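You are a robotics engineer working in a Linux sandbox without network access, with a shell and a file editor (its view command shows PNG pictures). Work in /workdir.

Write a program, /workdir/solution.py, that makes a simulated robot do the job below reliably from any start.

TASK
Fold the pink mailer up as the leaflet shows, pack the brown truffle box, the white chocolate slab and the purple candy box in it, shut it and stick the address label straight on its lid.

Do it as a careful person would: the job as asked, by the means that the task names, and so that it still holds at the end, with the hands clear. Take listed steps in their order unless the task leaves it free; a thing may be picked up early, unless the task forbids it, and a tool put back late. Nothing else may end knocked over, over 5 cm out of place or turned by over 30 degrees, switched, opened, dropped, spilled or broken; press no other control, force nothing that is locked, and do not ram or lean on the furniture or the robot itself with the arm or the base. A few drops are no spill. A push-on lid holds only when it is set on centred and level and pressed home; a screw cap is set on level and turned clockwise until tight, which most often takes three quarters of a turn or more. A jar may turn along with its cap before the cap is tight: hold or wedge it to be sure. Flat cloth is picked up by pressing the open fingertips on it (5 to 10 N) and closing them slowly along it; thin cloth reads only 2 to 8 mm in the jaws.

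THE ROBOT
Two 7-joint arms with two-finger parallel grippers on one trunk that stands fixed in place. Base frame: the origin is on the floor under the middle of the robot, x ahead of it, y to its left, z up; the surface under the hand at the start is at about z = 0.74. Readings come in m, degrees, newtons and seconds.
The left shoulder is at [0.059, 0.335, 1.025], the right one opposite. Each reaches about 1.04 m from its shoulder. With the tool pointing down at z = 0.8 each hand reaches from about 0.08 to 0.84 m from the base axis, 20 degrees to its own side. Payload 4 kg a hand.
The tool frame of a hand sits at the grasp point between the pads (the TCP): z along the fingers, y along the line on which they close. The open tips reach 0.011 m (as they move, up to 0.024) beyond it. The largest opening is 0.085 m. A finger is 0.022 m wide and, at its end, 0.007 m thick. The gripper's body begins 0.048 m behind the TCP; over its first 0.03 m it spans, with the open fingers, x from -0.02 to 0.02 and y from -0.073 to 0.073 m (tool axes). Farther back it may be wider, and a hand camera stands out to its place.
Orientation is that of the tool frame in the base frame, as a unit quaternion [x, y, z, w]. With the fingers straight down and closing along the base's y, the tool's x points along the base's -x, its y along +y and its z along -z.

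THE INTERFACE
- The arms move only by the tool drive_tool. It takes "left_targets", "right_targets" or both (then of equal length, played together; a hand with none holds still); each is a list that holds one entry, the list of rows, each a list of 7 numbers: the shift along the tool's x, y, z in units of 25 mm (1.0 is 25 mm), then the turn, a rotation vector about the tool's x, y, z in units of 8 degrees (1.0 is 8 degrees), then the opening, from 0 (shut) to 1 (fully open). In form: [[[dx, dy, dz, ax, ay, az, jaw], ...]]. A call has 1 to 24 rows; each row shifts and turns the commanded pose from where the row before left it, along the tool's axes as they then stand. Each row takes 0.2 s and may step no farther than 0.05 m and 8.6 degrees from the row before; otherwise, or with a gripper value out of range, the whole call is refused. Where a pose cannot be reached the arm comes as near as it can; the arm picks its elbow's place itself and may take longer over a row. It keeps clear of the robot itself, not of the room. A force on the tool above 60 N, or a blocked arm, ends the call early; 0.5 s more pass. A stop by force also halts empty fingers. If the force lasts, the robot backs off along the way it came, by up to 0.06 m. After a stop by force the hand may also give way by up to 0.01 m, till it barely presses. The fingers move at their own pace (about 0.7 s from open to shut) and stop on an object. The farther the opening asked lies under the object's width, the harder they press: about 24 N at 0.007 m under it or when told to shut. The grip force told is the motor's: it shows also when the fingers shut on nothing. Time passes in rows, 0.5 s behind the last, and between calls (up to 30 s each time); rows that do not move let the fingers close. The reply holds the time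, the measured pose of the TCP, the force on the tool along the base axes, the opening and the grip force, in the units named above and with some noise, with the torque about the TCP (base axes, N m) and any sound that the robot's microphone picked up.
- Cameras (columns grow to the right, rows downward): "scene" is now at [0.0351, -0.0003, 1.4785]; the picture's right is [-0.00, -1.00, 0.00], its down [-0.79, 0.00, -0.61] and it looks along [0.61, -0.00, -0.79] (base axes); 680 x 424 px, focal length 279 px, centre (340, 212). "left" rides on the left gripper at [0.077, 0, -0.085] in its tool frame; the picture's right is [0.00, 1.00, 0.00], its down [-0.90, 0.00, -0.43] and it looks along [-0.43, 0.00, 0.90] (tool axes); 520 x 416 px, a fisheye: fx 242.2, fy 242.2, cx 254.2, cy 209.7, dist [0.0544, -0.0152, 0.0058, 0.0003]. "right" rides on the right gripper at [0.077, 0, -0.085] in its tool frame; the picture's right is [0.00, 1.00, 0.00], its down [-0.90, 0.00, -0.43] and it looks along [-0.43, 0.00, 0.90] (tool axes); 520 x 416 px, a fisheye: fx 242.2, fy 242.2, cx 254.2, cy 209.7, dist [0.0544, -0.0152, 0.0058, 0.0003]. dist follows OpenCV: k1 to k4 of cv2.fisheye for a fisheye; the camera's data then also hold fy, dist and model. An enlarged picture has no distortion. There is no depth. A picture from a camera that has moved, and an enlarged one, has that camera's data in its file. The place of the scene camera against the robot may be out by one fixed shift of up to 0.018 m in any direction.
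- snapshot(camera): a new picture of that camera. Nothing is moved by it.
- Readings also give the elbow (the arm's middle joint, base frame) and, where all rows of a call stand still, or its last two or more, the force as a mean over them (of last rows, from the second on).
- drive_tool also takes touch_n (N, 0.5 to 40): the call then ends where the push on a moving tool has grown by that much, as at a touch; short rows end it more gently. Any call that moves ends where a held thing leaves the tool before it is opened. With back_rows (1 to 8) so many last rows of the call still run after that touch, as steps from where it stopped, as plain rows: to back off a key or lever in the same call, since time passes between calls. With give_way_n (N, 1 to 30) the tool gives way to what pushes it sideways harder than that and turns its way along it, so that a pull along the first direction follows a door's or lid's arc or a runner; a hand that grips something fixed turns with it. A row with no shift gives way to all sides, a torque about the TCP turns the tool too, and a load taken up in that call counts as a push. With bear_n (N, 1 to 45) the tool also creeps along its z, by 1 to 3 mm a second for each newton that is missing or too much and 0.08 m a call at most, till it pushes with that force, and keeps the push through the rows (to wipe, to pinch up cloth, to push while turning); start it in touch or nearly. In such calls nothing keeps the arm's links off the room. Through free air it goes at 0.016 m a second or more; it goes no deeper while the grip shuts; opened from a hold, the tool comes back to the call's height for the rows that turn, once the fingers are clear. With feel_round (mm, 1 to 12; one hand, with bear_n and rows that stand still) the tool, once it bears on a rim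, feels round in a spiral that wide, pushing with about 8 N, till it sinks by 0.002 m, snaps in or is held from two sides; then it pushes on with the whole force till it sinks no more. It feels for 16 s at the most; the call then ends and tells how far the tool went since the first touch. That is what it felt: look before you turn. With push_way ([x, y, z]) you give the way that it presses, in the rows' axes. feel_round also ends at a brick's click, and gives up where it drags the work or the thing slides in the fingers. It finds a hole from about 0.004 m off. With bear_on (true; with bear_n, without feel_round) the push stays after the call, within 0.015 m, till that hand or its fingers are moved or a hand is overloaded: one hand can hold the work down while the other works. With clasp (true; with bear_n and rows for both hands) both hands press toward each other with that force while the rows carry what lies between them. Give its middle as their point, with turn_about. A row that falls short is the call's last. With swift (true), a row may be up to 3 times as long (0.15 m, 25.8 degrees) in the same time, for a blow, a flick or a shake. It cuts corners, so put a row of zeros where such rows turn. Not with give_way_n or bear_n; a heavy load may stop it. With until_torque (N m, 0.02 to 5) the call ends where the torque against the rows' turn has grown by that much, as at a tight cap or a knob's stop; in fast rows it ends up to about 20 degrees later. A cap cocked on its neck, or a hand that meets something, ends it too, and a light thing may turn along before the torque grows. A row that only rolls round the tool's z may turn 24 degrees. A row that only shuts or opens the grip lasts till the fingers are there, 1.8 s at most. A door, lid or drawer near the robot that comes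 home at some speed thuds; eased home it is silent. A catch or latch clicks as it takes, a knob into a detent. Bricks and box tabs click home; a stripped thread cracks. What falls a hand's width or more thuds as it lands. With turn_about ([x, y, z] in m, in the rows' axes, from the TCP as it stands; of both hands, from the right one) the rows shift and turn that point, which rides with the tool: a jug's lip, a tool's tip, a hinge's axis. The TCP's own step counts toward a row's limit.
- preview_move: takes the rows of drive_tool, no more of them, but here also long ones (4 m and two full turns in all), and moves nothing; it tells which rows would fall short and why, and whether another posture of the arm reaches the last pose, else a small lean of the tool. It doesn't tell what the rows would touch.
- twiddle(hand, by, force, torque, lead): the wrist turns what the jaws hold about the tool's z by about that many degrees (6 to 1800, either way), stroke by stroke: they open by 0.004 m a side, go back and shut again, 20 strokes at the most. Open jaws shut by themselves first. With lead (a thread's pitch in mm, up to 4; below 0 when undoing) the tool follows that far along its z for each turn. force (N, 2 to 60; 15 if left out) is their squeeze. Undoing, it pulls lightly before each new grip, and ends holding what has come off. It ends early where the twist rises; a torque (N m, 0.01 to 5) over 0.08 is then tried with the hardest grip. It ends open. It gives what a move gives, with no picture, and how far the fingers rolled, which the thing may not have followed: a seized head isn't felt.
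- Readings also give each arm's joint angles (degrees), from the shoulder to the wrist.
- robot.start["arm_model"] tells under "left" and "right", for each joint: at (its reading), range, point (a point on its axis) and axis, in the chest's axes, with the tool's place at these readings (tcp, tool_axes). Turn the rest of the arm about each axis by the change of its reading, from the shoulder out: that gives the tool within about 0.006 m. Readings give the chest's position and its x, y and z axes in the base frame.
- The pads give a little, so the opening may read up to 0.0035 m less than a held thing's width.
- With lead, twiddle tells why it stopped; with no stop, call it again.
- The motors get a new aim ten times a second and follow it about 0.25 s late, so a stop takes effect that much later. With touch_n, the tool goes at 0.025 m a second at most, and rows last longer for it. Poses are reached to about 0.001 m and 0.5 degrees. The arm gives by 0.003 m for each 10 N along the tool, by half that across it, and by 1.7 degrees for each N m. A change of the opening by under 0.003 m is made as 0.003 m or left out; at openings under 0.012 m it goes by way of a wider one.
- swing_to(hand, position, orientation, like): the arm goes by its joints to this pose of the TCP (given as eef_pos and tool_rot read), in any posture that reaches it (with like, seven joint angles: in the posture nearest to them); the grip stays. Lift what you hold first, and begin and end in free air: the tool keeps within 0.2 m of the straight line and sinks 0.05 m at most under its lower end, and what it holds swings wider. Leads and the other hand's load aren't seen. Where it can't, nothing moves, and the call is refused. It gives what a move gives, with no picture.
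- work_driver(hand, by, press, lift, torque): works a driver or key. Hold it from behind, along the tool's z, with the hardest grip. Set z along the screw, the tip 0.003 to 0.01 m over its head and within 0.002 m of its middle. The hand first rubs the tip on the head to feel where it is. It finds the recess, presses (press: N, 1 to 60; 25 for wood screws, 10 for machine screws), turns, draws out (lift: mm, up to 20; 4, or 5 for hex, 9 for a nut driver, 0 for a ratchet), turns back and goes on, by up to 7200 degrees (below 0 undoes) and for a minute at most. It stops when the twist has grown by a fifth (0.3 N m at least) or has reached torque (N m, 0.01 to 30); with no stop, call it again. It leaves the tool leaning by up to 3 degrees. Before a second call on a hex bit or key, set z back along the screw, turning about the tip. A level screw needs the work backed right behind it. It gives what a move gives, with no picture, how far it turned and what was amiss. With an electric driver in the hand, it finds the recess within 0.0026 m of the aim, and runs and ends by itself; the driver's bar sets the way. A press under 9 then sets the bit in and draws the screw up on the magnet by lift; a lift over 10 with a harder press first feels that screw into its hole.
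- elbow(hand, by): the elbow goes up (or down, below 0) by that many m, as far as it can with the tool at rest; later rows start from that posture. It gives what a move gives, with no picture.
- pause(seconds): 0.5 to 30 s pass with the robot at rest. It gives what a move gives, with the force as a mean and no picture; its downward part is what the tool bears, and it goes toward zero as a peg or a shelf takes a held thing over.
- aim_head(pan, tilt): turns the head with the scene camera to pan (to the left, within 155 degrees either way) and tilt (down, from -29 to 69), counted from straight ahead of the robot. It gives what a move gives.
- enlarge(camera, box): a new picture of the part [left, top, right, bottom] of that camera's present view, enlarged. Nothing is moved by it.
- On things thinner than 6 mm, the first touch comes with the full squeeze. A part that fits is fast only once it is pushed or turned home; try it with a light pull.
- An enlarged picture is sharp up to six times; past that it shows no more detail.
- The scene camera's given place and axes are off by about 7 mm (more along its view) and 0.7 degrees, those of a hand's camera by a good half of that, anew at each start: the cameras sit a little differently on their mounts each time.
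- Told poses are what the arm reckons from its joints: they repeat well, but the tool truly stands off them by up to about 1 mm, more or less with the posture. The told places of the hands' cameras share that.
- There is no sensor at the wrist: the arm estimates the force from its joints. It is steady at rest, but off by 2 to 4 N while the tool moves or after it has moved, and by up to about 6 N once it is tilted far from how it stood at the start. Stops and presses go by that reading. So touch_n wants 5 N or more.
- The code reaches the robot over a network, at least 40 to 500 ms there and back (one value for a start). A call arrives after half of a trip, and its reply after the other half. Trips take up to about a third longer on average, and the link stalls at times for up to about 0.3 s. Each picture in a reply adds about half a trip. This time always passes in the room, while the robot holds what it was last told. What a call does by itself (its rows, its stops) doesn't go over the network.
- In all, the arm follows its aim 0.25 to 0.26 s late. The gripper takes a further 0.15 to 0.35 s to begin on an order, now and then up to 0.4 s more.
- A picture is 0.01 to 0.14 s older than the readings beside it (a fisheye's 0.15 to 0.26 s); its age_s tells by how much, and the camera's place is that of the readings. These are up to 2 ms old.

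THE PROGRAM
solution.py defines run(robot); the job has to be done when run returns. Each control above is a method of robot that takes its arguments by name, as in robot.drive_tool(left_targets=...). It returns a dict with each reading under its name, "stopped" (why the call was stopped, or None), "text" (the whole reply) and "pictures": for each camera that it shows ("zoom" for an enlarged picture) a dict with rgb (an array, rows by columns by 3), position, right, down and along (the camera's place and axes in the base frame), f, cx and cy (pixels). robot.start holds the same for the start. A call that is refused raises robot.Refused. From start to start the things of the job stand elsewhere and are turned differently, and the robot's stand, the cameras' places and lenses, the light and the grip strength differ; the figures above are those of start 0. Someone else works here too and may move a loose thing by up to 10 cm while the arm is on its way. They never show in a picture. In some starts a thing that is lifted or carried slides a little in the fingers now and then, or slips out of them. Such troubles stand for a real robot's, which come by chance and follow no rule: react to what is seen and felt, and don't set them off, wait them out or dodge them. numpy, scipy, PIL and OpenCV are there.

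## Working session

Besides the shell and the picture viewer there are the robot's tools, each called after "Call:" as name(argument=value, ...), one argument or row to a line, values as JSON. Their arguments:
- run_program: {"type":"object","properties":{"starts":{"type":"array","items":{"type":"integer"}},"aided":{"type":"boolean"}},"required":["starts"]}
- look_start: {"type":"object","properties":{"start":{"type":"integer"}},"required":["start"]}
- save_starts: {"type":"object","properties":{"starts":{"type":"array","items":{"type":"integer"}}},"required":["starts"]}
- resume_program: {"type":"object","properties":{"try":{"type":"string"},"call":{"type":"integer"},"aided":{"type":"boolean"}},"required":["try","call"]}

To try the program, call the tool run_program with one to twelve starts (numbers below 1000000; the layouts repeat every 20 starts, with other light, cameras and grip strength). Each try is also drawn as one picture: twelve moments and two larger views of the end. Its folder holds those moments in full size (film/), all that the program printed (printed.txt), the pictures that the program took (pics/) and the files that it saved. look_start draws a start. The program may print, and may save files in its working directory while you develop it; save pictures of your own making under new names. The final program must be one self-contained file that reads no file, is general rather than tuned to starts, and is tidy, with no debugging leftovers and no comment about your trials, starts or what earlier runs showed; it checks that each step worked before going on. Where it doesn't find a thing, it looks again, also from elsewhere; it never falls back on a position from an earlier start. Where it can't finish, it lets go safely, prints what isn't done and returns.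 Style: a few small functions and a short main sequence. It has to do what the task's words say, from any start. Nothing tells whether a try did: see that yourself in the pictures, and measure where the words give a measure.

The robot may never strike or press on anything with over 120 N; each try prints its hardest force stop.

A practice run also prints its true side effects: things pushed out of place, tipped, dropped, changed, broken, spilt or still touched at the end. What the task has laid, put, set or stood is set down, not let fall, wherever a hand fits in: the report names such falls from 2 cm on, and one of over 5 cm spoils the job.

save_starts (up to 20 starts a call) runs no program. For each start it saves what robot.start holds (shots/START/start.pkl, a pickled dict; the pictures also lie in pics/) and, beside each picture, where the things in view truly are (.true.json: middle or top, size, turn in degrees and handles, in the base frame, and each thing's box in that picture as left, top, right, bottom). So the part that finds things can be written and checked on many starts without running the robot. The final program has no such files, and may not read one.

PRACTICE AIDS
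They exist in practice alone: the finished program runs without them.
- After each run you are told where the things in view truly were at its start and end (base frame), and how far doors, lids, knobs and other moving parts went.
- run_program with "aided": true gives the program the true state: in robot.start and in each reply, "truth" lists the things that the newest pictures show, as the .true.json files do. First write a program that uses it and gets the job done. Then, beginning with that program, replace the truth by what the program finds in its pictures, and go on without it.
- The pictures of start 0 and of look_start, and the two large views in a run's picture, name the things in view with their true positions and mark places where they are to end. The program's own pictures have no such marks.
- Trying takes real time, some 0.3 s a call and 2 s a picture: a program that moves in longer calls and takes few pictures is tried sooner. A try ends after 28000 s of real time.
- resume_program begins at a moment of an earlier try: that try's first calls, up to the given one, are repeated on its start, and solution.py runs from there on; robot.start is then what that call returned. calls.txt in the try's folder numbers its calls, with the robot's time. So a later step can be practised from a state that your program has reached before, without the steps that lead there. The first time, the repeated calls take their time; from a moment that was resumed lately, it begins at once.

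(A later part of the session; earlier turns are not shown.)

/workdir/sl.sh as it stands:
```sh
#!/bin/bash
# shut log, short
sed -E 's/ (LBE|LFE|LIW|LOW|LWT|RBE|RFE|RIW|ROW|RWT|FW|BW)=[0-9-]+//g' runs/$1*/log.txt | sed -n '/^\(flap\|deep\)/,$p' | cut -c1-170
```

```bash
cd /workdir; for s in 85 83 86 91 88 82 87 89 94 95; do echo == $s; ./sl.sh 060_start$s | grep -E '^(free|lowered|at flap|f120|in |on top|out|pressed|shut)'; done; echo 058_86;  ./sl.sh 058_start86 | grep -E '^(free|lowered|at flap|f120|in |on top|out|pressed|shut)'; ls runs/060_start85* runs/060_start85*/film
```

```text
== 85
free     t454 l 51,64,132 F-3,1,-1 w16.8 r 8,-6,238 F-2,2,-2 w40.0 | d1,-0,1 y-0 LLW=148 RLW=94 TF=41
lowered  t460 l 2,64,106 F-2,1,3 w16.8 r -19,-82,81 F1,-1,-0 w0.0 | d0,-0,1 y1 LLW=148 RLW=101
at flap  t463 l 2,64,105 F-2,-0,2 w17.2 r -52,43,170 F-1,1,-1 w0.0 | d0,-0,1 y1 LLW=148 L=45 TF=41
f120     t465 l 3,64,106 F-1,1,1 w17.2 r -44,43,103 F-5,2,0 w0.0 | d2,-0,1 y-0 LLW=148 L=46 TF=117
in       t467 l -8,64,85 F-0,2,5 w17.2 r -58,43,76 F-4,2,-0 w0.0 | d3,-0,1 y1 LLW=147 L=66 TF=108
on top   t468 l -8,64,84 F-1,1,4 w15.6 r -24,-4,104 F-1,3,1 w0.0 | d3,-0,1 y1 LLW=150 L=67 RLW=94 TF=104
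out      t472 l -0,180,159 F-1,1,-0 w16.0 r -25,-4,103 F-0,2,0 w0.0 | d2,1,1 y1 LLW=96 L=68 RLW=94 TF=104
pressed  t476 l -1,180,159 F-2,0,-0 w16.0 r -30,-3,84 F-3,-9,44 w0.0 | d2,1,1 y1 LLW=96 L=78 RLW=95 TF=99
== 83
free     t435 l 52,64,133 F3,1,2 w14.7 r 7,-6,237 F-1,-3,-1 w40.0 | d3,-0,1 y1 LLW=153 RLW=91 TF=42
lowered  t441 l 4,64,107 F3,2,4 w16.8 r -19,-82,81 F-1,-5,2 w0.0 | d5,1,1 y2 LLW=149 RLW=99
at flap  t445 l 3,64,106 F3,1,4 w16.8 r -53,42,168 F-2,-2,-1 w0.0 | d5,1,1 y2 LLW=149 L=46 TF=42
f120     t447 l 5,64,106 F5,2,2 w16.8 r -43,42,101 F-6,0,1 w0.0 | d7,0,1 y2 LLW=148 L=46 TF=114
in       t449 l -5,64,86 F4,2,6 w17.3 r -56,42,77 F-4,-2,1 w0.0 | d7,0,1 y3 LLW=148 L=66 TF=105
on top   t451 l -6,64,84 F4,-0,3 w15.2 r -25,-5,103 F-2,-1,5 w0.0 | d7,0,1 y3 LLW=153 L=68 RLW=91 TF=104
out      t455 l 1,180,160 F-0,1,-1 w16.1 r -25,-5,101 F-2,0,2 w0.0 | d7,1,1 y3 LLW=97 L=69 RLW=91 TF=103
pressed  t459 l 1,180,160 F-0,2,-1 w16.1 r -31,-5,62 F-2,-2,7 w0.0 | d7,1,1 y3 LLW=97 L=91 RLW=90 TF=88
shut     t466 l 8,9,182 F-2,1,-0 w16.1 | d-6,0,1 y-0 LLW=97 L=91 RLW=90 TF=88
== 86
free     t437 l 50,64,132 F0,-1,0 w16.5 r 7,-6,238 F0,-1,-1 w39.9 | d1,-2,2 y-0 LLW=148 RLW=91 TF=41
lowered  t443 l 2,64,106 F2,-2,2 w16.8 r -19,-82,81 F-1,1,0 w0.0 | d2,-2,2 y1 LLW=147 RLW=103
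at flap  t448 l 2,64,106 F2,-2,1 w16.8 r -53,43,170 F-0,-0,-1 w0.0 | d2,-2,2 y1 LLW=147 L=46 TF=42
f120     t450 l 3,64,106 F3,-1,2 w16.8 r -45,43,103 F-6,1,1 w0.0 | d3,-2,2 y1 LLW=147 L=46 TF=113
in       t451 l -7,64,85 F4,-3,4 w16.8 r -58,41,77 F-3,-1,2 w0.0 | d5,-1,2 y1 LLW=147 L=66 TF=105
on top   t453 l -8,64,85 F3,-1,3 w15.5 r -25,-5,105 F-2,-1,3 w0.0 | d5,-1,2 y1 LLW=149 L=67 RLW=91 TF=104
out      t457 l -0,180,159 F1,-0,-1 w15.8 r -26,-4,103 F-1,0,1 w0.0 | d4,0,2 y2 LLW=96 L=68 RLW=91 TF=104
pressed  t461 l -0,180,158 F1,-1,-1 w15.8 r -33,-4,63 F-0,-1,6 w0.0 | d4,0,2 y2 LLW=96 L=91 RLW=91 TF=88
shut     t468 l 19,2,180 F1,-0,-1 w15.8 | d-1,-1,2 y-0 LLW=96 L=91 RLW=91 TF=88
== 91
free     t438 l 50,64,133 F1,2,-1 w16.6 r 8,-6,238 F1,-0,2 w40.0 | d0,1,2 y1 LLW=148 RLW=91 TF=41
lowered  t444 l 2,64,107 F5,3,4 w16.9 r -18,-82,81 F1,-1,0 w0.0 | d1,1,1 y2 LLW=148 RLW=101
at flap  t448 l 2,64,106 F5,2,3 w16.9 r -52,43,169 F-0,-0,2 w0.0 | d1,1,1 y2 LLW=148 L=45 TF=41
f120     t450 l 3,64,106 F4,2,3 w16.9 r -44,43,102 F-6,-1,3 w0.0 | d4,-0,1 y1 LLW=148 L=47 TF=114
in       t451 l -8,64,85 F5,4,6 w17.3 r -57,43,77 F-1,-0,2 w0.0 | d5,-0,1 y1 LLW=146 L=66 TF=105
on top   t453 l -8,64,84 F4,4,5 w15.8 r -24,-4,104 F1,-1,4 w0.0 | d5,-0,2 y1 LLW=149 L=67 RLW=91 TF=104
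out      t457 l -1,179,160 F0,1,-0 w15.8 r -25,-4,103 F-0,-2,2 w0.0 | d4,2,1 y2 LLW=96 L=68 RLW=91 TF=104
pressed  t461 l -1,180,160 F0,2,-0 w15.8 r -32,-4,62 F-1,-1,5 w0.0 | d4,2,1 y2 LLW=96 L=91 RLW=91 TF=88
shut     t467 l 10,10,183 F-0,0,-2 w15.8 | d-4,2,1 y0 LLW=96 L=91 RLW=91 TF=88
== 88
free     t418 l 51,64,132 F-3,2,-2 w15.2 r 7,-6,238 F2,0,-2 w40.0 | d2,-2,1 y1 LLW=150 RLW=91 TF=41
lowered  t425 l 3,64,106 F-1,2,2 w16.7 r -20,-83,81 F-1,-2,0 w0.0 | d4,-2,1 y2 LLW=146 RLW=102
at flap  t429 l 3,64,105 F-1,1,1 w16.7 r -54,42,170 F-0,0,-0 w0.0 | d4,-2,1 y2 LLW=146 L=46 TF=41
f120     t431 l 4,65,106 F0,2,-0 w16.7 r -46,43,102 F-6,0,1 w0.0 | d4,-2,1 y1 LLW=145 L=46 TF=112
in       t432 l -7,65,85 F3,0,3 w16.7 r -57,42,77 F-2,1,-1 w0.0 | d5,-1,2 y2 LLW=146 L=66 TF=105
on top   t434 l -7,65,84 F1,3,2 w15.6 r -26,-4,105 F1,-0,3 w0.0 | d5,-1,1 y2 LLW=148 L=67 RLW=91 TF=104
out      t437 l 0,181,160 F1,0,-2 w16.1 r -25,-4,103 F1,-0,2 w0.0 | d5,0,1 y3 LLW=96 L=68 RLW=91 TF=104
pressed  t441 l 0,180,159 F0,0,-1 w16.1 r -33,-4,62 F1,0,4 w0.0 | d5,0,1 y3 LLW=96 L=91 RLW=91 TF=88
shut     t448 l 16,2,181 F1,3,2 w16.1 | d-2,-2,1 y0 LLW=96 L=91 RLW=91 TF=88
== 82
free     t407 l 52,65,133 F1,0,-1 w16.3 r 6,-6,238 F1,1,-2 w40.1 | d2,-0,1 y0 LLW=148 RLW=92 TF=41
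lowered  t413 l 4,65,106 F3,-0,1 w16.7 r -19,-82,81 F2,-1,-1 w0.0 | d5,1,1 y1 LLW=147 RLW=100
at flap  t417 l 4,65,105 F2,-1,1 w16.7 r -53,43,170 F0,1,-1 w0.0 | d5,1,1 y1 LLW=147 L=46 TF=41
f120     t419 l 5,65,105 F4,-1,-1 w16.7 r -45,43,102 F-3,4,-1 w0.0 | d6,-0,1 y1 LLW=147 L=46 TF=111
in       t420 l -5,65,85 F7,0,3 w16.7 r -56,42,78 F0,1,-3 w0.0 | d7,1,1 y2 LLW=147 L=66 TF=104
on top   t422 l -6,65,84 F5,0,2 w15.3 r -25,-4,104 F0,0,2 w0.0 | d7,1,1 y2 LLW=151 L=68 RLW=92 TF=104
out      t426 l 1,181,159 F1,0,-2 w16.0 r -26,-4,103 F1,-0,0 w0.0 | d7,2,1 y2 LLW=95 L=69 RLW=92 TF=103
pressed  t430 l 1,181,159 F1,-0,-2 w16.0 r -33,-5,62 F-0,-0,4 w0.0 | d7,2,1 y2 LLW=95 L=91 RLW=92 TF=88
shut     t435 l 15,4,181 F1,2,-0 w16.0 | d-4,1,1 y0 LLW=95 L=91 RLW=92 TF=88
== 87
free     t450 l 51,63,134 F-3,-4,-3 w16.8 r 7,-5,238 F1,0,1 w40.0 | d2,1,1 y-0 LLW=150 RLW=91 TF=40
lowered  t457 l 2,63,107 F-2,-4,-1 w16.8 r -19,-82,81 F0,-0,1 w0.0 | d4,1,1 y2 LLW=150 RLW=99
at flap  t461 l 2,63,107 F-2,-3,-2 w16.8 r -53,44,170 F0,-1,1 w0.0 | d4,1,1 y2 LLW=150 L=46 TF=41
f120     t463 l 4,63,108 F-1,-3,-1 w16.8 r -45,44,102 F-4,-0,2 w0.0 | d5,1,1 y1 LLW=150 L=46 TF=111
in       t465 l -8,63,85 F-1,-4,-0 w16.8 r -57,43,78 F-1,1,-1 w0.0 | d6,2,1 y2 LLW=149 L=66 TF=104
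on top   t467 l -9,63,84 F-2,-3,-3 w16.4 r -25,-4,103 F-0,0,4 w0.0 | d6,2,1 y2 LLW=151 L=68 RLW=91 TF=104
out      t471 l -1,179,159 F-1,-1,-3 w16.0 r -25,-5,103 F1,-0,2 w0.0 | d6,2,1 y2 LLW=96 L=68 RLW=91 TF=104
pressed  t475 l -1,179,159 F-1,-1,-3 w16.0 r -33,-4,62 F-2,-1,6 w0.0 | d6,2,1 y2 LLW=96 L=91 RLW=91 TF=88
shut     t482 l 19,2,183 F1,0,-1 w16.0 | d1,-0,1 y0 LLW=96 L=91 RLW=91 TF=88
== 89
free     t420 l 51,64,132 F-1,-0,-0 w16.8 r 7,-6,238 F0,-0,1 w40.0 | d1,1,1 y0 LLW=149 RLW=91 TF=41
lowered  t427 l 2,63,106 F2,1,4 w16.8 r -20,-82,81 F-2,-2,1 w0.0 | d4,1,1 y2 LLW=149 RLW=100
at flap  t431 l 2,63,105 F3,-0,3 w16.8 r -54,42,169 F0,0,1 w0.0 | d4,1,1 y2 LLW=149 L=46 TF=41
f120     t433 l 3,63,106 F1,-0,3 w16.8 r -45,43,102 F-5,2,1 w0.0 | d5,1,1 y2 LLW=149 L=46 TF=112
in       t434 l -8,63,84 F3,-1,6 w16.8 r -58,42,77 F-1,1,1 w0.0 | d5,1,1 y2 LLW=149 L=66 TF=104
on top   t436 l -9,64,84 F0,1,5 w16.0 r -26,-5,104 F-0,0,4 w0.0 | d5,2,1 y2 LLW=150 L=68 RLW=91 TF=104
out      t440 l -1,180,160 F-0,1,-1 w16.0 r -26,-5,103 F-0,1,3 w0.0 | d5,2,1 y2 LLW=96 L=68 RLW=91 TF=104
pressed  t443 l 0,180,160 F0,1,-0 w16.0 r -33,-4,62 F1,-1,4 w0.0 | d5,2,1 y2 LLW=96 L=91 RLW=91 TF=88
shut     t450 l 16,4,181 F-1,1,0 w16.0 | d-4,2,1 y-0 LLW=96 L=91 RLW=91 TF=88
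== 94
free     t435 l 51,64,133 F-3,2,-0 w16.3 r 8,-6,238 F-1,-1,2 w40.0 | d1,0,2 y1 LLW=150 RLW=91 TF=41
lowered  t441 l 2,64,107 F1,4,4 w16.6 r -19,-82,81 F-1,-2,5 w0.0 | d4,1,1 y2 LLW=149 RLW=100
at flap  t445 l 2,64,106 F1,1,3 w16.6 r -53,43,169 F-0,1,1 w0.0 | d4,1,1 y2 LLW=149 L=46 TF=41
f120     t447 l 4,65,107 F2,2,2 w16.6 r -45,44,103 F-5,1,3 w0.0 | d5,0,1 y2 LLW=148 L=46 TF=113
in       t449 l -8,65,86 F2,3,4 w16.6 r -57,42,77 F-3,0,2 w0.0 | d5,1,1 y2 LLW=148 L=66 TF=105
on top   t450 l -9,64,84 F1,2,2 w15.7 r -26,-4,104 F0,-1,6 w0.0 | d5,1,1 y2 LLW=152 L=68 RLW=91 TF=104
out      t454 l -1,180,161 F-1,-0,0 w16.0 r -25,-4,103 F1,-0,3 w0.0 | d5,1,1 y2 LLW=96 L=68 RLW=91 TF=104
pressed  t458 l -1,180,160 F-0,-0,1 w16.0 r -32,-4,63 F2,-0,6 w0.0 | d5,1,1 y2 LLW=96 L=91 RLW=91 TF=88
shut     t464 l 14,1,182 F0,-0,1 w16.0 | d-5,-1,1 y-0 LLW=96 L=91 RLW=91 TF=88
== 95
free     t496 l 50,64,132 F-1,-1,2 w15.9 r 7,-7,237 F0,3,0 w40.0 | d1,0,1 y0 LLW=150 RLW=92 TF=42
lowered  t503 l 2,64,106 F0,-1,4 w17.3 r -19,-83,81 F2,2,-1 w0.0 | d2,1,1 y0 LLW=148 RLW=98
at flap  t507 l 2,64,105 F-0,-2,2 w17.3 r -53,42,169 F-1,2,0 w0.0 | d2,1,1 y0 LLW=149 L=46 TF=42
f120     t510 l 3,64,106 F0,-0,2 w17.3 r -44,43,102 F-4,3,1 w0.0 | d3,1,1 y0 LLW=148 L=46 TF=116
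in       t511 l -7,64,85 F-0,-0,5 w17.5 r -57,41,76 F-3,2,-1 w0.0 | d4,1,1 y1 LLW=148 L=66 TF=108
on top   t513 l -8,64,84 F0,-1,3 w15.1 r -25,-4,103 F-2,2,5 w0.0 | d4,1,1 y1 LLW=151 L=68 RLW=92 TF=104
out      t519 l 0,180,161 F-1,-0,0 w15.9 r -26,-4,102 F-1,1,3 w0.0 | d3,2,1 y1 LLW=97 L=68 RLW=92 TF=104
pressed  t523 l 0,180,160 F-1,-0,0 w15.9 r -32,-4,63 F-1,0,5 w0.0 | d3,2,1 y1 LLW=97 L=91 RLW=92 TF=88
shut     t529 l 21,2,182 F-0,1,1 w15.9 | d-1,1,1 y-0 LLW=97 L=91 RLW=92 TF=88
058_86
free     t417 l 51,64,132 F1,-1,-2 w13.9 r 8,-6,238 F-1,0,-1 w39.9 | d1,-1,2 y-0 LLW=152 RLW=92 TF=41
lowered  t425 l 4,64,109 F-1,-1,4 w15.5 r -19,-83,81 F-0,-1,1 w0.0 | d-10,-3,1 y7 LLW=151 RLW=103
at flap  t430 l 4,64,108 F-1,-1,3 w15.5 r -53,41,168 F-0,0,-0 w0.0 | d-10,-3,1 y7 LLW=149 L=33 TF=45
f120     t432 l 5,65,106 F3,-1,0 w14.9 r -45,43,104 F-8,-0,4 w0.0 | d-7,-3,1 y6 LLW=149 L=37 TF=129
in       t434 l -9,63,86 F1,-4,7 w15.5 r -58,41,77 F-1,-1,-1 w0.0 | d-3,-2,2 y8 LLW=147 L=61 TF=127
on top   t436 l -9,64,85 F0,-3,4 w16.5 r -25,-5,105 F-0,1,6 w0.0 | d-3,-2,1 y8 LLW=152 L=65 RLW=92 TF=104
out      t440 l -1,180,160 F-0,0,-1 w16.8 r -25,-5,103 F0,-0,2 w0.0 | d-3,-1,1 y8 LLW=90 L=66 RLW=92 TF=104
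pressed  t443 l -1,180,160 F-0,-0,-1 w16.8 r -30,-5,84 F-1,-11,48 w0.0 | d-3,-1,1 y8 LLW=90 L=78 RLW=92 TF=99
runs/060_start85:
aims.txt
calls.txt
film
film.png
joints.txt
log.txt
pics
printed.txt
solution.py
view_01l.pkl
view_02r.pkl
view_03l.pkl
view_04l.pkl
view_05r.pkl
view_06r.pkl
view_07r.pkl
view_08l.pkl
view_09l.pkl
view_10l.pkl
view_11r.pkl
view_12l.pkl
view_13l.pkl
view_14l.pkl
view_15r.pkl
view_16r.pkl
view_17r.pkl
view_18l.pkl
view_19l.pkl
view_20l.pkl
view_21l.pkl
view_22l.pkl
view_23l.pkl
view_24l.pkl
view_25l.pkl
view_26l.pkl
view_27l.pkl
view_28l.pkl
view_29l.pkl
view_30l.pkl
view_31l.pkl
view_32l.pkl
view_33l.pkl
view_34l.pkl
view_35l.pkl
view_36l.pkl
view_37l.pkl
view_38l.pkl
view_39l.pkl

runs/060_start85/film:
00_0s.png
01_30s.png
02_59s.png
03_76s.png
04_104s.png
05_133s.png
06_168s.png
07_218s.png
08_275s.png
09_322s.png
10_401s.png
11_485s.png
```

```bash
cd /workdir; cat src/b_shape.py; cat old/src_1255/g_shut.py
```

```text
# The mailer's frame: origin under the middle of its floor, x toward the lid, y to the left.
CARD = 0.003
HALF_X, HALF_Y = 0.0565, 0.093        # hinges round the floor
WALL, BACK, LID, FLAP = 0.0625, 0.0635, 0.109, 0.056
OUTER, RIM, INNER = 0.063, 0.007, 0.061
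EAR_Y, WING_Y = 0.090, 0.082
HEIGHT = 0.0668                       # of the shut mailer
DOUBLE = 0.010                        # thickness of a finished side wall
BOARD = (0.46, 0.8, 0.008)


def outline(*corners):
    """Points all along the edges of a polygon."""
    corners = np.array(corners, float)
    points = np.vstack([np.linspace(a, b, int(np.linalg.norm(b - a) / 0.006) + 1, endpoint=False)
                        for a, b in zip(corners, np.roll(corners, -1, 0))])
    return np.c_[points, np.zeros(len(points))]


def mirrored(*half):
    return outline(*half, *[(x, -y) for x, y in half[::-1] if y])


def blank_panels():
    """Each panel's parent, its hinge's place and outward direction on that parent, and its outline."""
    panels = {"floor": (None, (0, 0), 0, mirrored((-HALF_X, HALF_Y), (HALF_X, HALF_Y))),
              "front": ("floor", (-HALF_X, 0), 180, mirrored((0, EAR_Y), (WALL, EAR_Y), (WALL, 0.01), (WALL - 0.007, 0.007), (WALL - 0.01, 0))),
              "back": ("floor", (HALF_X, 0), 0, mirrored((0, EAR_Y), (BACK, EAR_Y))),
              "lid": ("back", (BACK, 0), 0, mirrored((0, WING_Y), (LID, WING_Y))),
              "flap": ("lid", (LID, 0), 0, mirrored((0, 0.078), (0.034, 0.078), (0.049, 0.0715), (FLAP, 0.057)))}
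    ear = vec((0, 0.0025), (0.051, 0.0025), (0.051, 0.044), (0.028, 0.058), (0, 0.06))
    wing = vec((0, 0.001), (0.018, 0.008), (0.035, 0.022), (0.053, 0.048), (0.053, 0.084), (0, 0.102))
    for hand, side in SIDE.items():
        panels.update({hand + " front ear": ("front", (0, -side * EAR_Y), -90 * side, outline(*ear * (1, side))),
                       hand + " back ear": ("back", (0, side * EAR_Y), 90 * side, outline(*ear * (1, -side))),
                       hand + " wing": ("lid", (0, side * WING_Y), 90 * side, outline(*wing * (1, -side))),
                       hand + " outer": ("floor", (0, side * HALF_Y), 90 * side, mirrored((0, HALF_X), (OUTER, HALF_X))),
                       hand + " rim": (hand + " outer", (OUTER, 0), 0, mirrored((0, 0.054), (RIM, 0.054))),
                       hand + " inner": (hand + " rim", (RIM, 0), 0, mirrored((0, 0.053), (INNER, 0.0515)))})
    return panels


PANELS = blank_panels()


def faces(box, folds, eye):
    """The outlines of the panels' faces that are turned toward an eye, for angles of the creases."""
    places, out = {None: (box.point(0, 0, CARD / 2), box.R)}, []
    for name, (parent, (x, y), outward, points) in PANELS.items():
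        p, R = places[parent]
        (c, s, _), (cf, sf, _) = unit(outward), unit(folds.get(name, 0))
        p, R = places[name] = p + R @ (x, y, 0), R @ vec((c * cf, -s, -c * sf), (s * cf, c, -s * sf), (sf, 0, cf))
        out.append(p + points @ R.T + R[:, 2] * np.copysign(CARD / 2, (eye - p) @ R[:, 2]))
    return out


class Lid(Frame):
    """The lid, tilted forward from upright: z runs up it from its hinge, x out of its outer face."""

    def __init__(self, box, tilt):
        super().__init__(box.point(HALF_X + 0.001, 0, BACK + CARD / 2), box.yaw)
        self.R = self.R @ turn((0, 1, 0), -tilt)

    def flap_grip(self, width, back=0.0):
        R = turn((0, 1, 0), -10) @ attitude(-90, 22, -90)
        return self.pose(vec(-0.0035, 0, LID + 0.02) - back * R[:, 2], R, width)

    def wing(self, hand, angle, width=0.0, gap=0.0):
        """The front finger's tip against the outside of a wing that stands at this angle."""
        side = SIDE[hand]
        out, forward = polar(np.interp(angle, [100, 180], [0.04, 0.026]), angle) + polar(CARD / 2 + gap, angle - 90)
        spot = (0.011, side * (width / 2 + np.interp(angle, [80, 100], [0.0065, 0])), finger_reach(width))
        return self.pose((-forward, side * (WING_Y + out), 0.077), attitude(90 * side, 60, 90 * side), width, spot)

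    def clamp(self, width=0.0, back=0.0):
        """The left hand round the lid and its folded wing."""
        R = attitude(90, 60, 90)
        return self.pose(vec(-max(width - CARD, 0.002) / 2, WING_Y - 0.018, 0.068) - back * R[:, 2], R, width)

    def flap(self, angle, lean, radius=0.04, gap=0.0):
        """The right hand's shut tip against the outside of the flap; its wrist leans forward from the lid's plane."""
        up, forward = polar(radius, angle) + polar(CARD / 2 + gap, angle - 90)
        edge = np.interp(angle - lean, [75, 105], [0.011, -0.011])
        return self.pose((-forward, 0.042, LID + up), turn((0, 1, 0), -lean) @ attitude(0, 6, -90), 0, (edge, 0, TIP))

    def top(self, gap):
        """The right hand's shut tip on the lid, near its free edge."""
        return self.point(CARD / 2, -0.005, 0.09) + (0, 0, gap + 0.002), attitude(self.yaw, 8, self.yaw - 90), 0


def take_lid(arms, box):
    """Folds the left wing flat onto the lid and holds both, while the right hand steadies the flap."""
    lid = Lid(box, 0)
    way = [box.pose((-0.02, 0.2, 0.19), attitude(50, 35, 90), 0.05), box.pose((0.06, 0.215, 0.17), attitude(85, 55, 90)),
           box.pose((0.095, 0.175, 0.155), attitude(90, 60, 90))]
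    arms.expect("", FW=90, BW=90, L=0, TF=10, **{c + k: 90 for c in "LR" for k in ("OW", "WT", "IW", "FE", "BE")})  #dev
    arms.fly({"left": way, "right": [lid.flap_grip(0.04, 0.12), lid.flap_grip(0.04, 0.06)]})
    arms.expect("TF")  #dev
    arms.move({"left": [lid.wing("left", 0, 0.05, 0.012)], "right": [lid.flap_grip(0.04), *stay(lid.flap_grip(0), 1.0), raised(lid.flap_grip(0), -0.006)]})
    arms.log("flap")  #dev
    if not arms.holds("right", CARD):
        raise Failed("no hold on the flap")
    arms.expect("TF LLW L")  #dev
    for attempt in range(2):
        arms.go("left", *[lid.wing("left", t, 0.05) for t in range(0, 106, 15)],
                *[lid.wing("left", t, width) for t, width in ((120, 0.042), (132, 0.034), (144, 0.026), (156, 0.018))],
                *stay(lid.clamp(), 1.0), raised(lid.clamp(), -0.006))
        arms.log("clamped")  #dev
        if arms.holds("left", 2 * CARD):
            return arms.go("right", lid.flap_grip(0), *jaws(0.03, 0.6), lid.flap_grip(0.03, 0.055))
        arms.go("left", *jaws(0.05), arms.backed("left", 0.08), way[-1], lid.wing("left", 0, 0.05, 0.012))
    raise Failed("no hold on the lid and its wing")


def crease_flap(arms, box):
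    lid = Lid(box, 0)
    arms.expect("LLW L", LLW=180)  #dev
    arms.fly({"right": [lid.flap_grip(0, 0.06), raised(lid.flap(-10, 0, 0.045, 0.004), 0.025)]})
    arms.expect("LLW L TF")  #dev
    arms.go("right", *[lid.flap(t, np.interp(t, [60, 110], [0, 10]), 0.045)
                       for t in (-10, 10, 25, 40, 55, 70, 85, 100, 110, 110, 110, 110, 85, 60, 35)])
    arms.log("frest")  #dev
    arms.expect("LLW L", TF=55)  #dev


def tuck_wing(arms, box):
    """Turns the right wing in and lowers the lid till the side wall keeps it there."""
    lid = Lid(box, 0)
    arms.fly({"right": [box.pose((0.05, -0.06, 0.26), attitude(-60, 30, -90), 0), box.pose((0.085, -0.175, 0.165), attitude(-90, 60, -90), 0)]})
    arms.expect("LLW L RLW")  #dev
    arms.go("right", lid.wing("right", 0, 0, 0.012), *[lid.wing("right", t) for t in (*range(0, 106, 15), 112)])
    arms.log("r112")  #dev
    arms.expect("LLW L RLW TF")  #dev
    arms.move({"left": [Lid(box, t).clamp() for t in range(0, 49, 6)], "right": [Lid(box, t).wing("right", 101) for t in range(0, 49, 6)]})
    arms.log("lowered")  #dev
    arms.expect("LLW L RLW", L=48, RLW=90, TF=55)  #dev
    arms.go("right", Lid(box, 48).wing("right", 90, 0, 0.015), Lid(box, 48).wing("right", 80, 0, 0.025))


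def tuck_flap(arms, box):
    """Bends the flap in and lowers the lid till the flap's edge is behind the front wall."""
    lid = Lid(box, 48)
    arms.fly({"right": [box.pose((-0.03, -0.11, 0.17), attitude(-50, 30, -90), 0), raised(lid.flap(40, -32), 0.025)]})
    arms.log("at flap")  #dev
    arms.expect("LLW L RLW TF")  #dev
    arms.go("right", *[lid.flap(t, -28, np.interp(t, [70, 120], [0.04, 0.032])) for t in (40, 55, 70, 85, 100, 110, 120)])
    arms.log("f120")  #dev
    steps = ((54, 120, 0.031), (60, 120, 0.029), (65, 117, 0.026), (69, 112, 0.022))
    arms.move({"left": [Lid(box, t).clamp() for t, _, _ in steps], "right": [Lid(box, t).flap(angle, 18 - t, radius) for t, angle, radius in steps]})
    arms.log("in")  #dev


def press_lid(arms, box):
    """Takes the lid over from the left hand and presses it home; tells whether it went all the way."""
    lid = Lid(box, 68)
    arms.go("right", lid.flap(100, -52, 0.016, 0.004), raised(lid.flap(100, -56, 0.016, 0.004), 0.035), lid.top(0.02), lid.top(0.003), lid.top(0))
    arms.log("on top")  #dev
    arms.go("left", *stay(lid.clamp(0.012), 0.6), *[lid.clamp(0.012, back) for back in (0.008, 0.016, 0.024, 0.032, 0.05)],
            box.pose((-0.02, 0.14, 0.12), attitude(60, 50, 100)), box.pose((0, 0.18, 0.16), attitude(50, 25, 100)))
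    arms.log("out")  #dev
    arms.go("right", *[Lid(box, t).top(0) for t in (72, 76, 80, 84, 88, 90)], *stay(Lid(box, 90).top(-0.008), 2.0))
    arms.log("pressed")  #dev
    home = box.local(arms.tip("right"))[2] < HEIGHT + 0.001
    arms.go("right", *[Lid(box, 90).top(gap) for gap in (0.002, 0.03, 0.08)])
    arms.fly({"right": [parked("right")]})
    return home


def look_at_lid(scene):
    return scene.approach("left", MAILER, lambda box: {"left": viewing("left", box.point(0, 0, HEIGHT), box.yaw + 10, 0.23)})


def shut(arms, scene):
    box = scene.box
    take_lid(arms, box)
    crease_flap(arms, box)
    tuck_wing(arms, box)
    tuck_flap(arms, box)
    if not press_lid(arms, box):
        raise Failed("the lid does not go home")
    scene.folds.update({"lid": (91, 2), "flap": (90, 0), "left wing": (92, 0), "right wing": (92, 0)})
    arms.expect("", L=90, TF=90, LLW=90, RLW=90)  #dev
    look_at_lid(scene)
    arms.log("shut")  #dev
```

```bash
cd /workdir; cat src/f_pack.py; for r in 060_start85 058_start86; do echo == $r; grep -vE '^(deep|frest|squeezed|rrest|flap|off|forked|free|lowered|at flap|f120|in |on top|out|pressed)' runs/$r/log.txt | tail -32 | cut -c1-200; done
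```

```text
ITEM_X = 0.004                        # the items lie side by side across the mailer, clear of where the flap goes in
CLEAR_OF_TUCKS = (-0.048, -0.08), (0.06, 0.063)
PACK_ROOM = [(-0.1, -0.135, 0.11, 0.175)]
GRIPS = [(14, 0), (21, 0), (28, 0), (14, 0.012), (21, 0.012), (28, 0.012), (14, -0.012), (21, -0.012)]  # lean, shift along the item


def item_grip(item, grip, width, up=0.0):
    """The left hand astride an item, its fingertips just over what that lies on."""
    lean, along = grip
    return item.pose((along, 0, 0.0012 + 0.011 * np.sin(np.radians(lean)) + up), attitude(0, lean, 180), width, (0, 0, finger_reach(0.04)))


def beside(box, width=None):
    """Where the left hand passes between the items and the open mailer."""
    return box.pose((-0.01, 0.22, 0.15), attitude(0, 5, 180), width)


def over(box):
    return box.pose((-0.02, 0, 0.16), attitude(0, 12, 180), OPEN)


def look_in(arms, scene):
    """Takes the left hand up from where it is and over the open mailer, and looks in."""
    _, y, z = scene.box.local(arms.aim["left"][0])
    via = [arms.shifted("left", (0, 0, max(0, 0.14 - z))), *[beside(scene.box)] * int(y > 0.2)]
    scene.approach("left", MAILER, lambda box: {"left": over(box)}, *via)
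    return scene.latest


def crowding(scene, name, point):
    """By how much an item at a point lies too near for the open hand: to the mailer with its wings, and to another item."""
    x, y, _ = scene.box.local(point)
    from_mailer = min(np.hypot(max(abs(x) - HALF_X, 0), max(abs(y) - HALF_Y, 0)), np.hypot(x - HALF_X, max(abs(y) - 0.135, 0)))
    from_items = min(np.linalg.norm(scene.places[each].origin - point) for each in ITEMS if each != name)
    return max(0, 0.07 - from_mailer), max(0, 0.085 - from_items)


def awkward(scene, pose):
    """How hard a pose is for the left hand: by its reach, its roll and its camera's nearness to the raised lid."""
    x, y, _ = scene.box.local(pose[0] + pose[1] @ (0.08, 0, -0.125))
    from_lid = np.hypot(max(abs(x - 0.07) - 0.02, 0), max(abs(y) - 0.135, 0))
    roll = split_attitude("left", pose[1])[1]
    return (10 * strain("left", wrist_at(raised(pose, 0.06)), 0.36, 0.66) + 10 * max(0, 0.07 - from_lid)
            + 0.0005 * abs(roll) + 0.03 * max(-5 - roll, roll - 230, 0))


def ways_round(item):
    return [Frame(item.origin, item.yaw + flip) for flip in (0, 180)]


def choose_grip(scene, name):
    """The way round and the grip in which an item is easy to take, clear of the other items."""
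    others = scene.footprints(name)

    def cost(choice):
        place, (lean, along) = choice
        from_others = (abs(place.local(others)[:, :2] - (along - 0.003, 0)) - (0.015, 0.04)).max(axis=1).min()
        return awkward(scene, item_grip(*choice, 0)) + 40 * max(0, 0.004 - from_others) + 0.004 * lean + 5 * abs(along)
    return min(((place, grip) for place in ways_round(scene.places[name]) for grip in GRIPS), key=cost)


def take_item(arms, scene, name):
    """Picks an item up across its width; gives the grip if it holds it."""
    width = ITEMS[name][1]
    scene.places[name], grip = choose_grip(scene, name)
    arms.expect("")  #dev
    item = scene.approach("left", name, lambda item: {"left": item_grip(item, grip, OPEN, 0.12)}, beside(scene.box, OPEN))
    if crowding(scene, name, item.origin)[0] > 0.007:
        return None
    arms.ignore(name)  #dev
    arms.go("left", item_grip(item, grip, width + 0.013, 0.035))
    there = scene.spot(scene.view("left"), name) and scene.places[name].near(item, 0.008, 8)
    if there and arms.go("left", item_grip(item, grip, None, 0.025), item_grip(item, grip, None), touch_n=10):
        arms.go("left", *jaws(width - 0.008, 1.0))
        arms.log("took", ["left"])  #dev
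        if arms.holds("left", width) and arms.go("left", *[item_grip(item, grip, None, up) for up in (0.005, 0.02, 0.12)], carrying=True):
            return grip
    arms.go("left", *jaws(width + 0.013, 0.4), item_grip(item, grip, None, 0.12))


def true_grip(arms, view, name, grip):
    """The grip on the held item as a view shows it: the item may have slid along in the fingers."""
    p, R, _ = item_grip(HOME, grip, 0)
    top = Frame((0, 0, 0), 0)
    top.R = arms.rot("left") @ R.T
    top.origin = arms.tip("left") + top.R @ ((0, 0, ITEMS[name][2]) - p)
    score, seen = match_print(view, PRINTS[name], top, (-2, 0, 2, 178, 180, 182), 75)
    arms.out("  in hand %.2f" % score, top.local(seen.origin) * 1000)  #dev
    return grip[0], grip[1] - top.local(seen.origin)[0] * (score > 0.55)


def put_item(arms, scene, name, grip, y):
    """Sets the held item down on the mailer's floor; tells whether it was held all the way."""
    width, box = ITEMS[name][1], scene.box
    if not arms.go("left", beside(box), carrying=True):
        return False
    seen = scene.approach("left", MAILER, lambda box: {"left": beside(box)})
    box = box if seen.near(box, 0.007, 2) else seen       # the look from above was the sharper one
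    scene.places[MAILER], grip = box, true_grip(arms, scene.latest, name, grip)
    spot = Frame(box.point(ITEM_X, y, CARD), box.yaw)
    way = [box.pose((-0.02, 0.1, 0.13), attitude(0, grip[0], 180)), *[item_grip(spot, grip, None, up) for up in (0.09, 0.05, 0.025)]]
    if not (arms.holds("left", width) and arms.go("left", *way, carrying=True)):
        return False
    arms.go("left", item_grip(spot, grip, None, -0.001), touch_n=8, carrying=True)
    arms.log("set", ["left"])  #dev
    held = arms.holds("left", width)
    arms.go("left", *jaws(width + 0.007), item_grip(spot, grip, None, 0.035))
    return held


def push_item(arms, box, name, y):
    """Pushes an item from near the middle of the floor out to one side."""
    def finger(y, z):
        return box.pose((ITEM_X, y, z), attitude(0, 14, 180), 0)
    side = np.sign(y)
    arms.go("left", *stay(finger(-0.018 * side, 0.04), 1.6), finger(-0.018 * side, 0.009))
    arms.go("left", finger(y - side * (ITEMS[name][1] / 2 + 0.0098), 0.009), finger(0.01 * side, 0.012), finger(0, 0.04), step=0.012)


def drag_item(arms, scene, name, y):
    """Slides a packed item to a place across the floor, and straightens it, with a fingertip on its top."""
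    box, item = scene.box, scene.places[name]
    start = box.local(item.origin) * (1, 1, 0)
    way, outmost = (ITEM_X, y, 0) - start, vec(start[0], max(start[1], y, key=abs), 0)
    grip = start + np.clip(outmost, (-0.025, -0.051, 0), (0.025, 0.051, 0)) - outmost
    end = grip + way * (1 + 0.003 / max(0.003, np.linalg.norm(way)))
    toward, twist = -np.copysign(152, outmost[1]), np.clip(wrap(box.yaw - item.yaw, 180), -30, 30) / 2

    def finger(p, z, roll):
        return box.pose((*p[:2], z), attitude(roll, 20, toward), 0)
    arms.go("left", *stay(finger(grip + 0.02 * unit(toward), 0.14, -twist), 0.6), finger(grip, 0.06, -twist))
    arms.go("left", finger(grip, 0.045, -twist), finger(grip, 0.012, -twist), touch_n=6)
    z = box.local(arms.aim["left"][0])[2] - 0.006
    arms.log("on item", ["left"])  #dev
    arms.go("left", finger(grip, z, -twist), finger(end, z, twist), finger(end, z + 0.025, twist), step=0.012)
    arms.placed(name, y)  #dev
    scene.spot(look_in(arms, scene), name)
    arms.items()  #dev


def move_mailer(arms, scene, goal):
    """Takes the open mailer by its left wall and slides it, with what is in it, to a place."""
    def grip(box, width=0.0, z=0.036):
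        return side_grip(box, width=width, z=z)
    look_in(arms, scene)
    box, moving = scene.box, [MAILER, *scene.packed()]
    arms.expect("LOW LWT LIW LFE LBE")  #dev
    arms.go("left", *stay(grip(box, 0.03, 0.14), 0.4), grip(box, 0.03), *stay(grip(box), 1.0))
    arms.log("by wall", ["left"])  #dev
    arms.expect_none([box, goal], [(-0.06, -0.135, 0.06, 0.093)])  #dev
    if arms.holds("left", DOUBLE):
        arms.go("left", grip(goal), grip(goal), step=0.02)
        for name in moving:
            scene.places[name] = Frame(goal.point(*box.local(scene.places[name].origin)), scene.places[name].yaw + goal.yaw - box.yaw)
    arms.expect("LOW LWT LIW LFE LBE")  #dev
    arms.go("left", *jaws(0.025, 0.6), arms.backed("left", 0.1))
    look_in(arms, scene)
    arms.log("moved", ["left"])  #dev


def push_clear(arms, scene, name):
    """Pushes an item that lies too near another one lengthwise into the open."""
    item, behind, others = scene.places[name], -ITEMS[name][0] / 2 - 0.022, scene.footprints(name)

    def fingers(place, far, up):
        return item_grip(place, (14, behind + far), 0.012, up)

    def cost(choice):
        place, far = choice
        x, y, _ = place.local(others).T
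        in_lane = ((abs(y) < 0.018) & (x > behind - 0.015) & (x < far)).any()
        crowded = sum(crowding(scene, name, place.point(far, 0, 0))) + crowding(scene, name, place.point(behind, 0, 0))[0]
        return (far + 0.2 * in_lane + 8 * crowded + 8 * max(0, scene.off_board(place.point(far, 0, 0)) + 0.04)
                + max(awkward(scene, fingers(place, at, 0)) for at in (0, far)))
    place, far = min(((place, far) for place in ways_round(item) for far in (0.03, 0.05, 0.07, 0.09)), key=cost)
    arms.out("push clear", place.yaw, far)  #dev
    arms.fly({"left": [beside(scene.box, 0.012), fingers(place, 0, 0.15)]})
    arms.ignore(name)  #dev
    if arms.go("left", fingers(place, 0, 0.035)) and arms.go("left", fingers(place, 0, 0.005), touch_n=8):
        arms.go("left", fingers(place, far + 0.011, 0.005), fingers(place, far, 0.005), step=0.012)
        scene.places[name] = Frame(place.point(far, 0, 0), item.yaw)
    arms.go("left", arms.shifted("left", (0, 0, 0.12)))


def make_room(arms, scene, name):
    """Parts an item from the mailer, or from another item, if it lies too near for the hand."""
    by_mailer, by_item = crowding(scene, name, scene.places[name].origin)
    if by_mailer:
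        move_mailer(arms, scene, roomy(scene, PACK_ROOM, *scene.box.origin[:2], 0, poses=[("left", over(HOME))]))
    elif by_item:
        push_clear(arms, scene, name)


def pack_item(arms, scene, name, y):
    """Brings an item into the mailer, and to a place across its floor."""
    for attempt in range(6):
        if attempt:
            make_room(arms, scene, name)
        grip = take_item(arms, scene, name)
        if grip and put_item(arms, scene, name, grip, 0.018 * np.sign(y)) and y:
            push_item(arms, scene.box, name, y)
        scene.places[name] = Frame((*arms.tip("left")[:2], scene.top), scene.places[name].yaw)
        arms.placed(name, y)  #dev
        if not scene.spot(look_in(arms, scene), name):
            scene.seek("left", name)
        arms.items()  #dev
        if name in scene.packed():
            break
    else:
        raise Failed(f"the {name} cannot be got into the mailer")
    for attempt in range(4):
        if not scene.places[name].near(Frame(scene.box.point(ITEM_X, y, 0), scene.box.yaw), 0.009, 10):
            drag_item(arms, scene, name, y)


def in_the_way(scene, name):
    """Whether a packed item lies where a wing or the flap has to go."""
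    edges = scene.box.local(scene.footprint(name))[:, :2]
    return (edges < CLEAR_OF_TUCKS[0]).any() or (edges > CLEAR_OF_TUCKS[1]).any()


def pack(arms, scene):
    """Packs the items with room for the fingers between them, then closes them up clear of the lid's wings."""
    look_in(arms, scene)
    for name, y in ((TRUFFLES, -0.055), (SLAB, 0.057), (CANDY, 0)):
        pack_item(arms, scene, name, y)
    if not scene.box.near(scene.middle, 0.025, 8):
        move_mailer(arms, scene, scene.middle)
    for attempt in range(8):
        if not all([scene.spot(scene.latest, name) and name in scene.packed() for name in ITEMS]):
            look_in(arms, scene)
            continue
        astray = [(name, y) for name, y in ((SLAB, 0.036), (TRUFFLES, -0.053), (CANDY, -0.008)) if in_the_way(scene, name)]
        if not astray:
            return
        drag_item(arms, scene, *astray[0])
    raise Failed("the items are not all seen in the mailer, clear of its lid")
== 060_start85
items [('truffle', 5, -56, 12, -1, 0), ('chocolate', 8, 57, 11, -6, 0), ('candy', -19, 123, 9, 0, 0)]
  see 31l mailer 0.88 0.3s err -1.5,-0.8,0.3 was -1.5,-1.1,0.3 lid=-1
by wall  t355 l -25,89,36 F-1,-0,0 w9.6 | d2,-0,2 y-0 BW=89 FW=90 LBE=90 LFE=90 LIW=89 LOW=90 LWT=92
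way [(0.5, -0.016, 0), (0.499, -0.106, 0)]
  see 32l mailer 1.03 0.3s err -2.2,-1.1,0.2 was -2.5,-0.1,0.0 lid=-0
moved    t363 l -21,1,161 F-1,-0,1 w85.2 | d2,1,1 y-0 BW=89 FW=90 LIW=89 LWT=90 RIW=87 RWT=92 TF=12
  see 33l candy 0.940 0.8s err -1.7,-0.9,1.0 was -1.8,0.7,5.0
  see 34l candy 0.905 0.6s err -2.4,-0.2,1.0 was -1.7,-0.9,1.0
took     t372 l -18,215,3 F-1,-2,0 w42.0 | d2,1,1 y-0 BW=89 FW=90 LBE=90 LFE=90 LIW=89 LOW=90 LWT=90
  see 35l mailer 1.06 0.3s err -1.5,1.2,-0.1 was -2.2,-1.1,0.2 lid=1
  in hand 0.67 [-8.4 -0.  -0. ]
NOTE t380 stopped in row 1 (left hand): the force on the tool changed by as much as was asked; the commanded pose now lies on the row's line, as far along as the tool got
set      t380 l 13,-0,10 F-1,-1,1 w42.0 | d2,1,1 y-0 BW=89 FW=90 LBE=90 LIW=89 LOW=90 RBE=90 RIW=87 ROW=90 RWT=92
  see 36l mailer 1.05 0.2s err -2.2,-0.7,0.1 was -2.2,-1.1,0.2 lid=-1
  see 36l candy 0.897 1.0s err -2.2,-0.4,0.0 was -1.7,0.8,1.0
items [('truffle', 4, -58, 12, -1, 0), ('chocolate', 8, 57, 11, -6, 0), ('candy', 12, -1, 12, 0, 0)]
  see 37l mailer 1.02 0.2s err -2.1,-0.9,0.2 was -2.2,-0.7,0.1 lid=-0
by wall  t390 l -26,90,37 F-1,0,-1 w9.6 | d2,-0,1 y-0 BW=89 FW=90 LBE=90 LFE=90 LIW=90 LOW=90 LWT=91
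way [(0.5, -0.107, 0), (0.5, -0.015, 0)]
  see 38l mailer 1.07 0.2s err -1.0,-0.9,0.2 was -2.0,0.0,0.0 lid=-0
moved    t396 l -21,2,160 F-1,-1,1 w85.2 | d1,1,1 y-0 BW=89 FW=90 LFE=90 LIW=90 LWT=90 RWT=92 TF=12
  see 38l truffle 0.772 0.9s err 1.8,-1.3,1.0 was 4.5,-4.4,-0.5
  see 38l chocolate 0.953 0.7s err 2.0,1.2,0.0 was 3.4,-1.7,-0.5
  see 38l candy 0.943 1.1s err -1.7,-0.8,1.0 was -3.1,0.5,-0.2
NOTE t404 stopped in row 2 (left hand): the force on the tool changed by as much as was asked; the commanded pose now lies on the row's line, as far along as the tool got
on item  t404 l 7,52,23 F-1,-1,2 w0.0 | d1,1,1 y-0 BW=89 FW=90 LBE=90 LFE=90 LIW=90 LOW=90 LWT=90
  see 39l mailer 1.06 0.2s err -1.3,-1.0,0.2 was -1.0,-0.9,0.2 lid=-0
  see 39l chocolate 0.953 1.0s err 1.5,0.6,0.0 was -2.3,-24.0,-7.0
items [('truffle', 5, -58, 12, 0, 0), ('chocolate', 5, 32, 11, 1, 0), ('candy', 12, -9, 12, 1, 0)]
  see 39l truffle 0.759 0.9s err 2.0,-1.3,1.0 was 1.8,-1.3,1.0
  see 39l chocolate 0.953 0.9s err 1.5,0.6,0.0 was 1.5,0.6,0.0
  see 39l candy 0.939 1.0s err -2.6,-0.3,0.0 was -0.6,7.3,0.0
== 058_start86
  see 23l chocolate 0.972 0.9s err 0.1,2.3,-1.0 was 0.2,2.4,0.0
  see 24l chocolate 0.965 0.7s err 0.3,2.5,0.0 was 0.1,2.3,-1.0
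took     t315 | d1,-0,1 y-0 LBE=90 LFE=90 LIW=87 LOW=90 LWT=93
  see 25l mailer 0.98 0.2s err -1.4,2.2,-0.3 was -1.5,0.4,0.1 lid=0
  in hand 0.88 [-0.6  1.2  0. ]
set      t325 l 5,18,6 F0,2,2 w39.3 | d1,-0,1 y-0 BW=90 FW=89 LBE=90 LFE=90 LIW=87 LOW=90 LWT=93 RIW=87
  see 26l mailer 0.92 0.2s err -1.6,0.2,0.1 was -1.5,0.4,0.1 lid=0
  see 26l chocolate 0.960 0.9s err -0.9,0.5,0.0 was 1.6,-56.7,79.0
items [('truffle', 2, -55, 12, -1, 0), ('chocolate', 6, 57, 11, -5, 0), ('candy', -71, 388, 9, 57, 0)]
  see 27l candy 0.946 0.9s err 0.8,-0.7,0.0 was 0.6,-1.9,0.0
  see 28l candy 0.922 0.7s err 0.5,-0.4,0.0 was 0.8,-0.7,0.0
took     t346 | d2,-0,1 y-0 LBE=90 LFE=90 LIW=87 LOW=90 LWT=93
  see 29l mailer 0.96 0.2s err -1.3,2.5,-0.3 was -1.6,0.2,0.1 lid=1
  in hand 0.78 [-3.6  1.8  0. ]
NOTE t362 stopped in row 1 (left hand): the force on the tool changed by as much as was asked; the commanded pose now lies on the row's line, as far along as the tool got
set      t362 l 8,-1,9 F-0,1,1 w41.9 | d2,-0,1 y-0 BW=90 FW=89 LBE=90 LIW=87 LOW=90 RBE=90 RIW=87 ROW=90 RWT=92
  see 30l mailer 0.91 0.2s err -1.4,0.5,-0.1 was -1.6,0.2,0.1 lid=-0
  see 30l candy 0.943 0.9s err 1.9,0.0,0.0 was -0.6,-0.6,57.0
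items [('truffle', 2, -58, 12, -1, 0), ('chocolate', 6, 57, 11, -5, 0), ('candy', 6, 0, 12, 0, 0)]
  see 30l truffle 0.728 1.0s err -1.8,1.9,1.0 was -1.9,5.1,2.0
  see 30l chocolate 0.959 1.0s err -0.9,0.2,0.0 was -0.9,0.5,0.0
  see 30l candy 0.943 1.0s err 1.9,0.0,0.0 was 1.9,0.0,0.0
NOTE t374 stopped in row 2 (left hand): the force on the tool changed by as much as was asked; the commanded pose now lies on the row's line, as far along as the tool got
on item  t374 l 6,51,23 F-1,1,0 w0.0 | d1,-1,1 y0 BW=90 FW=89 LBE=90 LFE=90 LIW=87 LOW=90 LWT=93
  see 31l mailer 0.91 0.2s err -2.6,0.4,0.0 was -1.4,0.5,-0.1 lid=0
  see 31l chocolate 0.954 0.9s err -1.5,0.0,0.0 was -0.1,23.3,-2.0
items [('truffle', 2, -58, 12, -1, 0), ('chocolate', 4, 34, 11, -3, 0), ('candy', 4, -7, 12, -3, 0)]
  see 31l truffle 0.739 0.9s err -2.7,2.2,1.0 was -1.8,1.9,1.0
  see 31l chocolate 0.954 0.9s err -1.5,0.0,0.0 was -1.5,0.0,0.0
  see 31l candy 0.948 0.8s err 2.1,-0.5,0.0 was 0.3,-7.0,3.0
NOTE t422 stopped in row 5 (left hand): the held thing left the tool
NOTE t431 stopped in row 4 (left hand): the held thing left the tool
```

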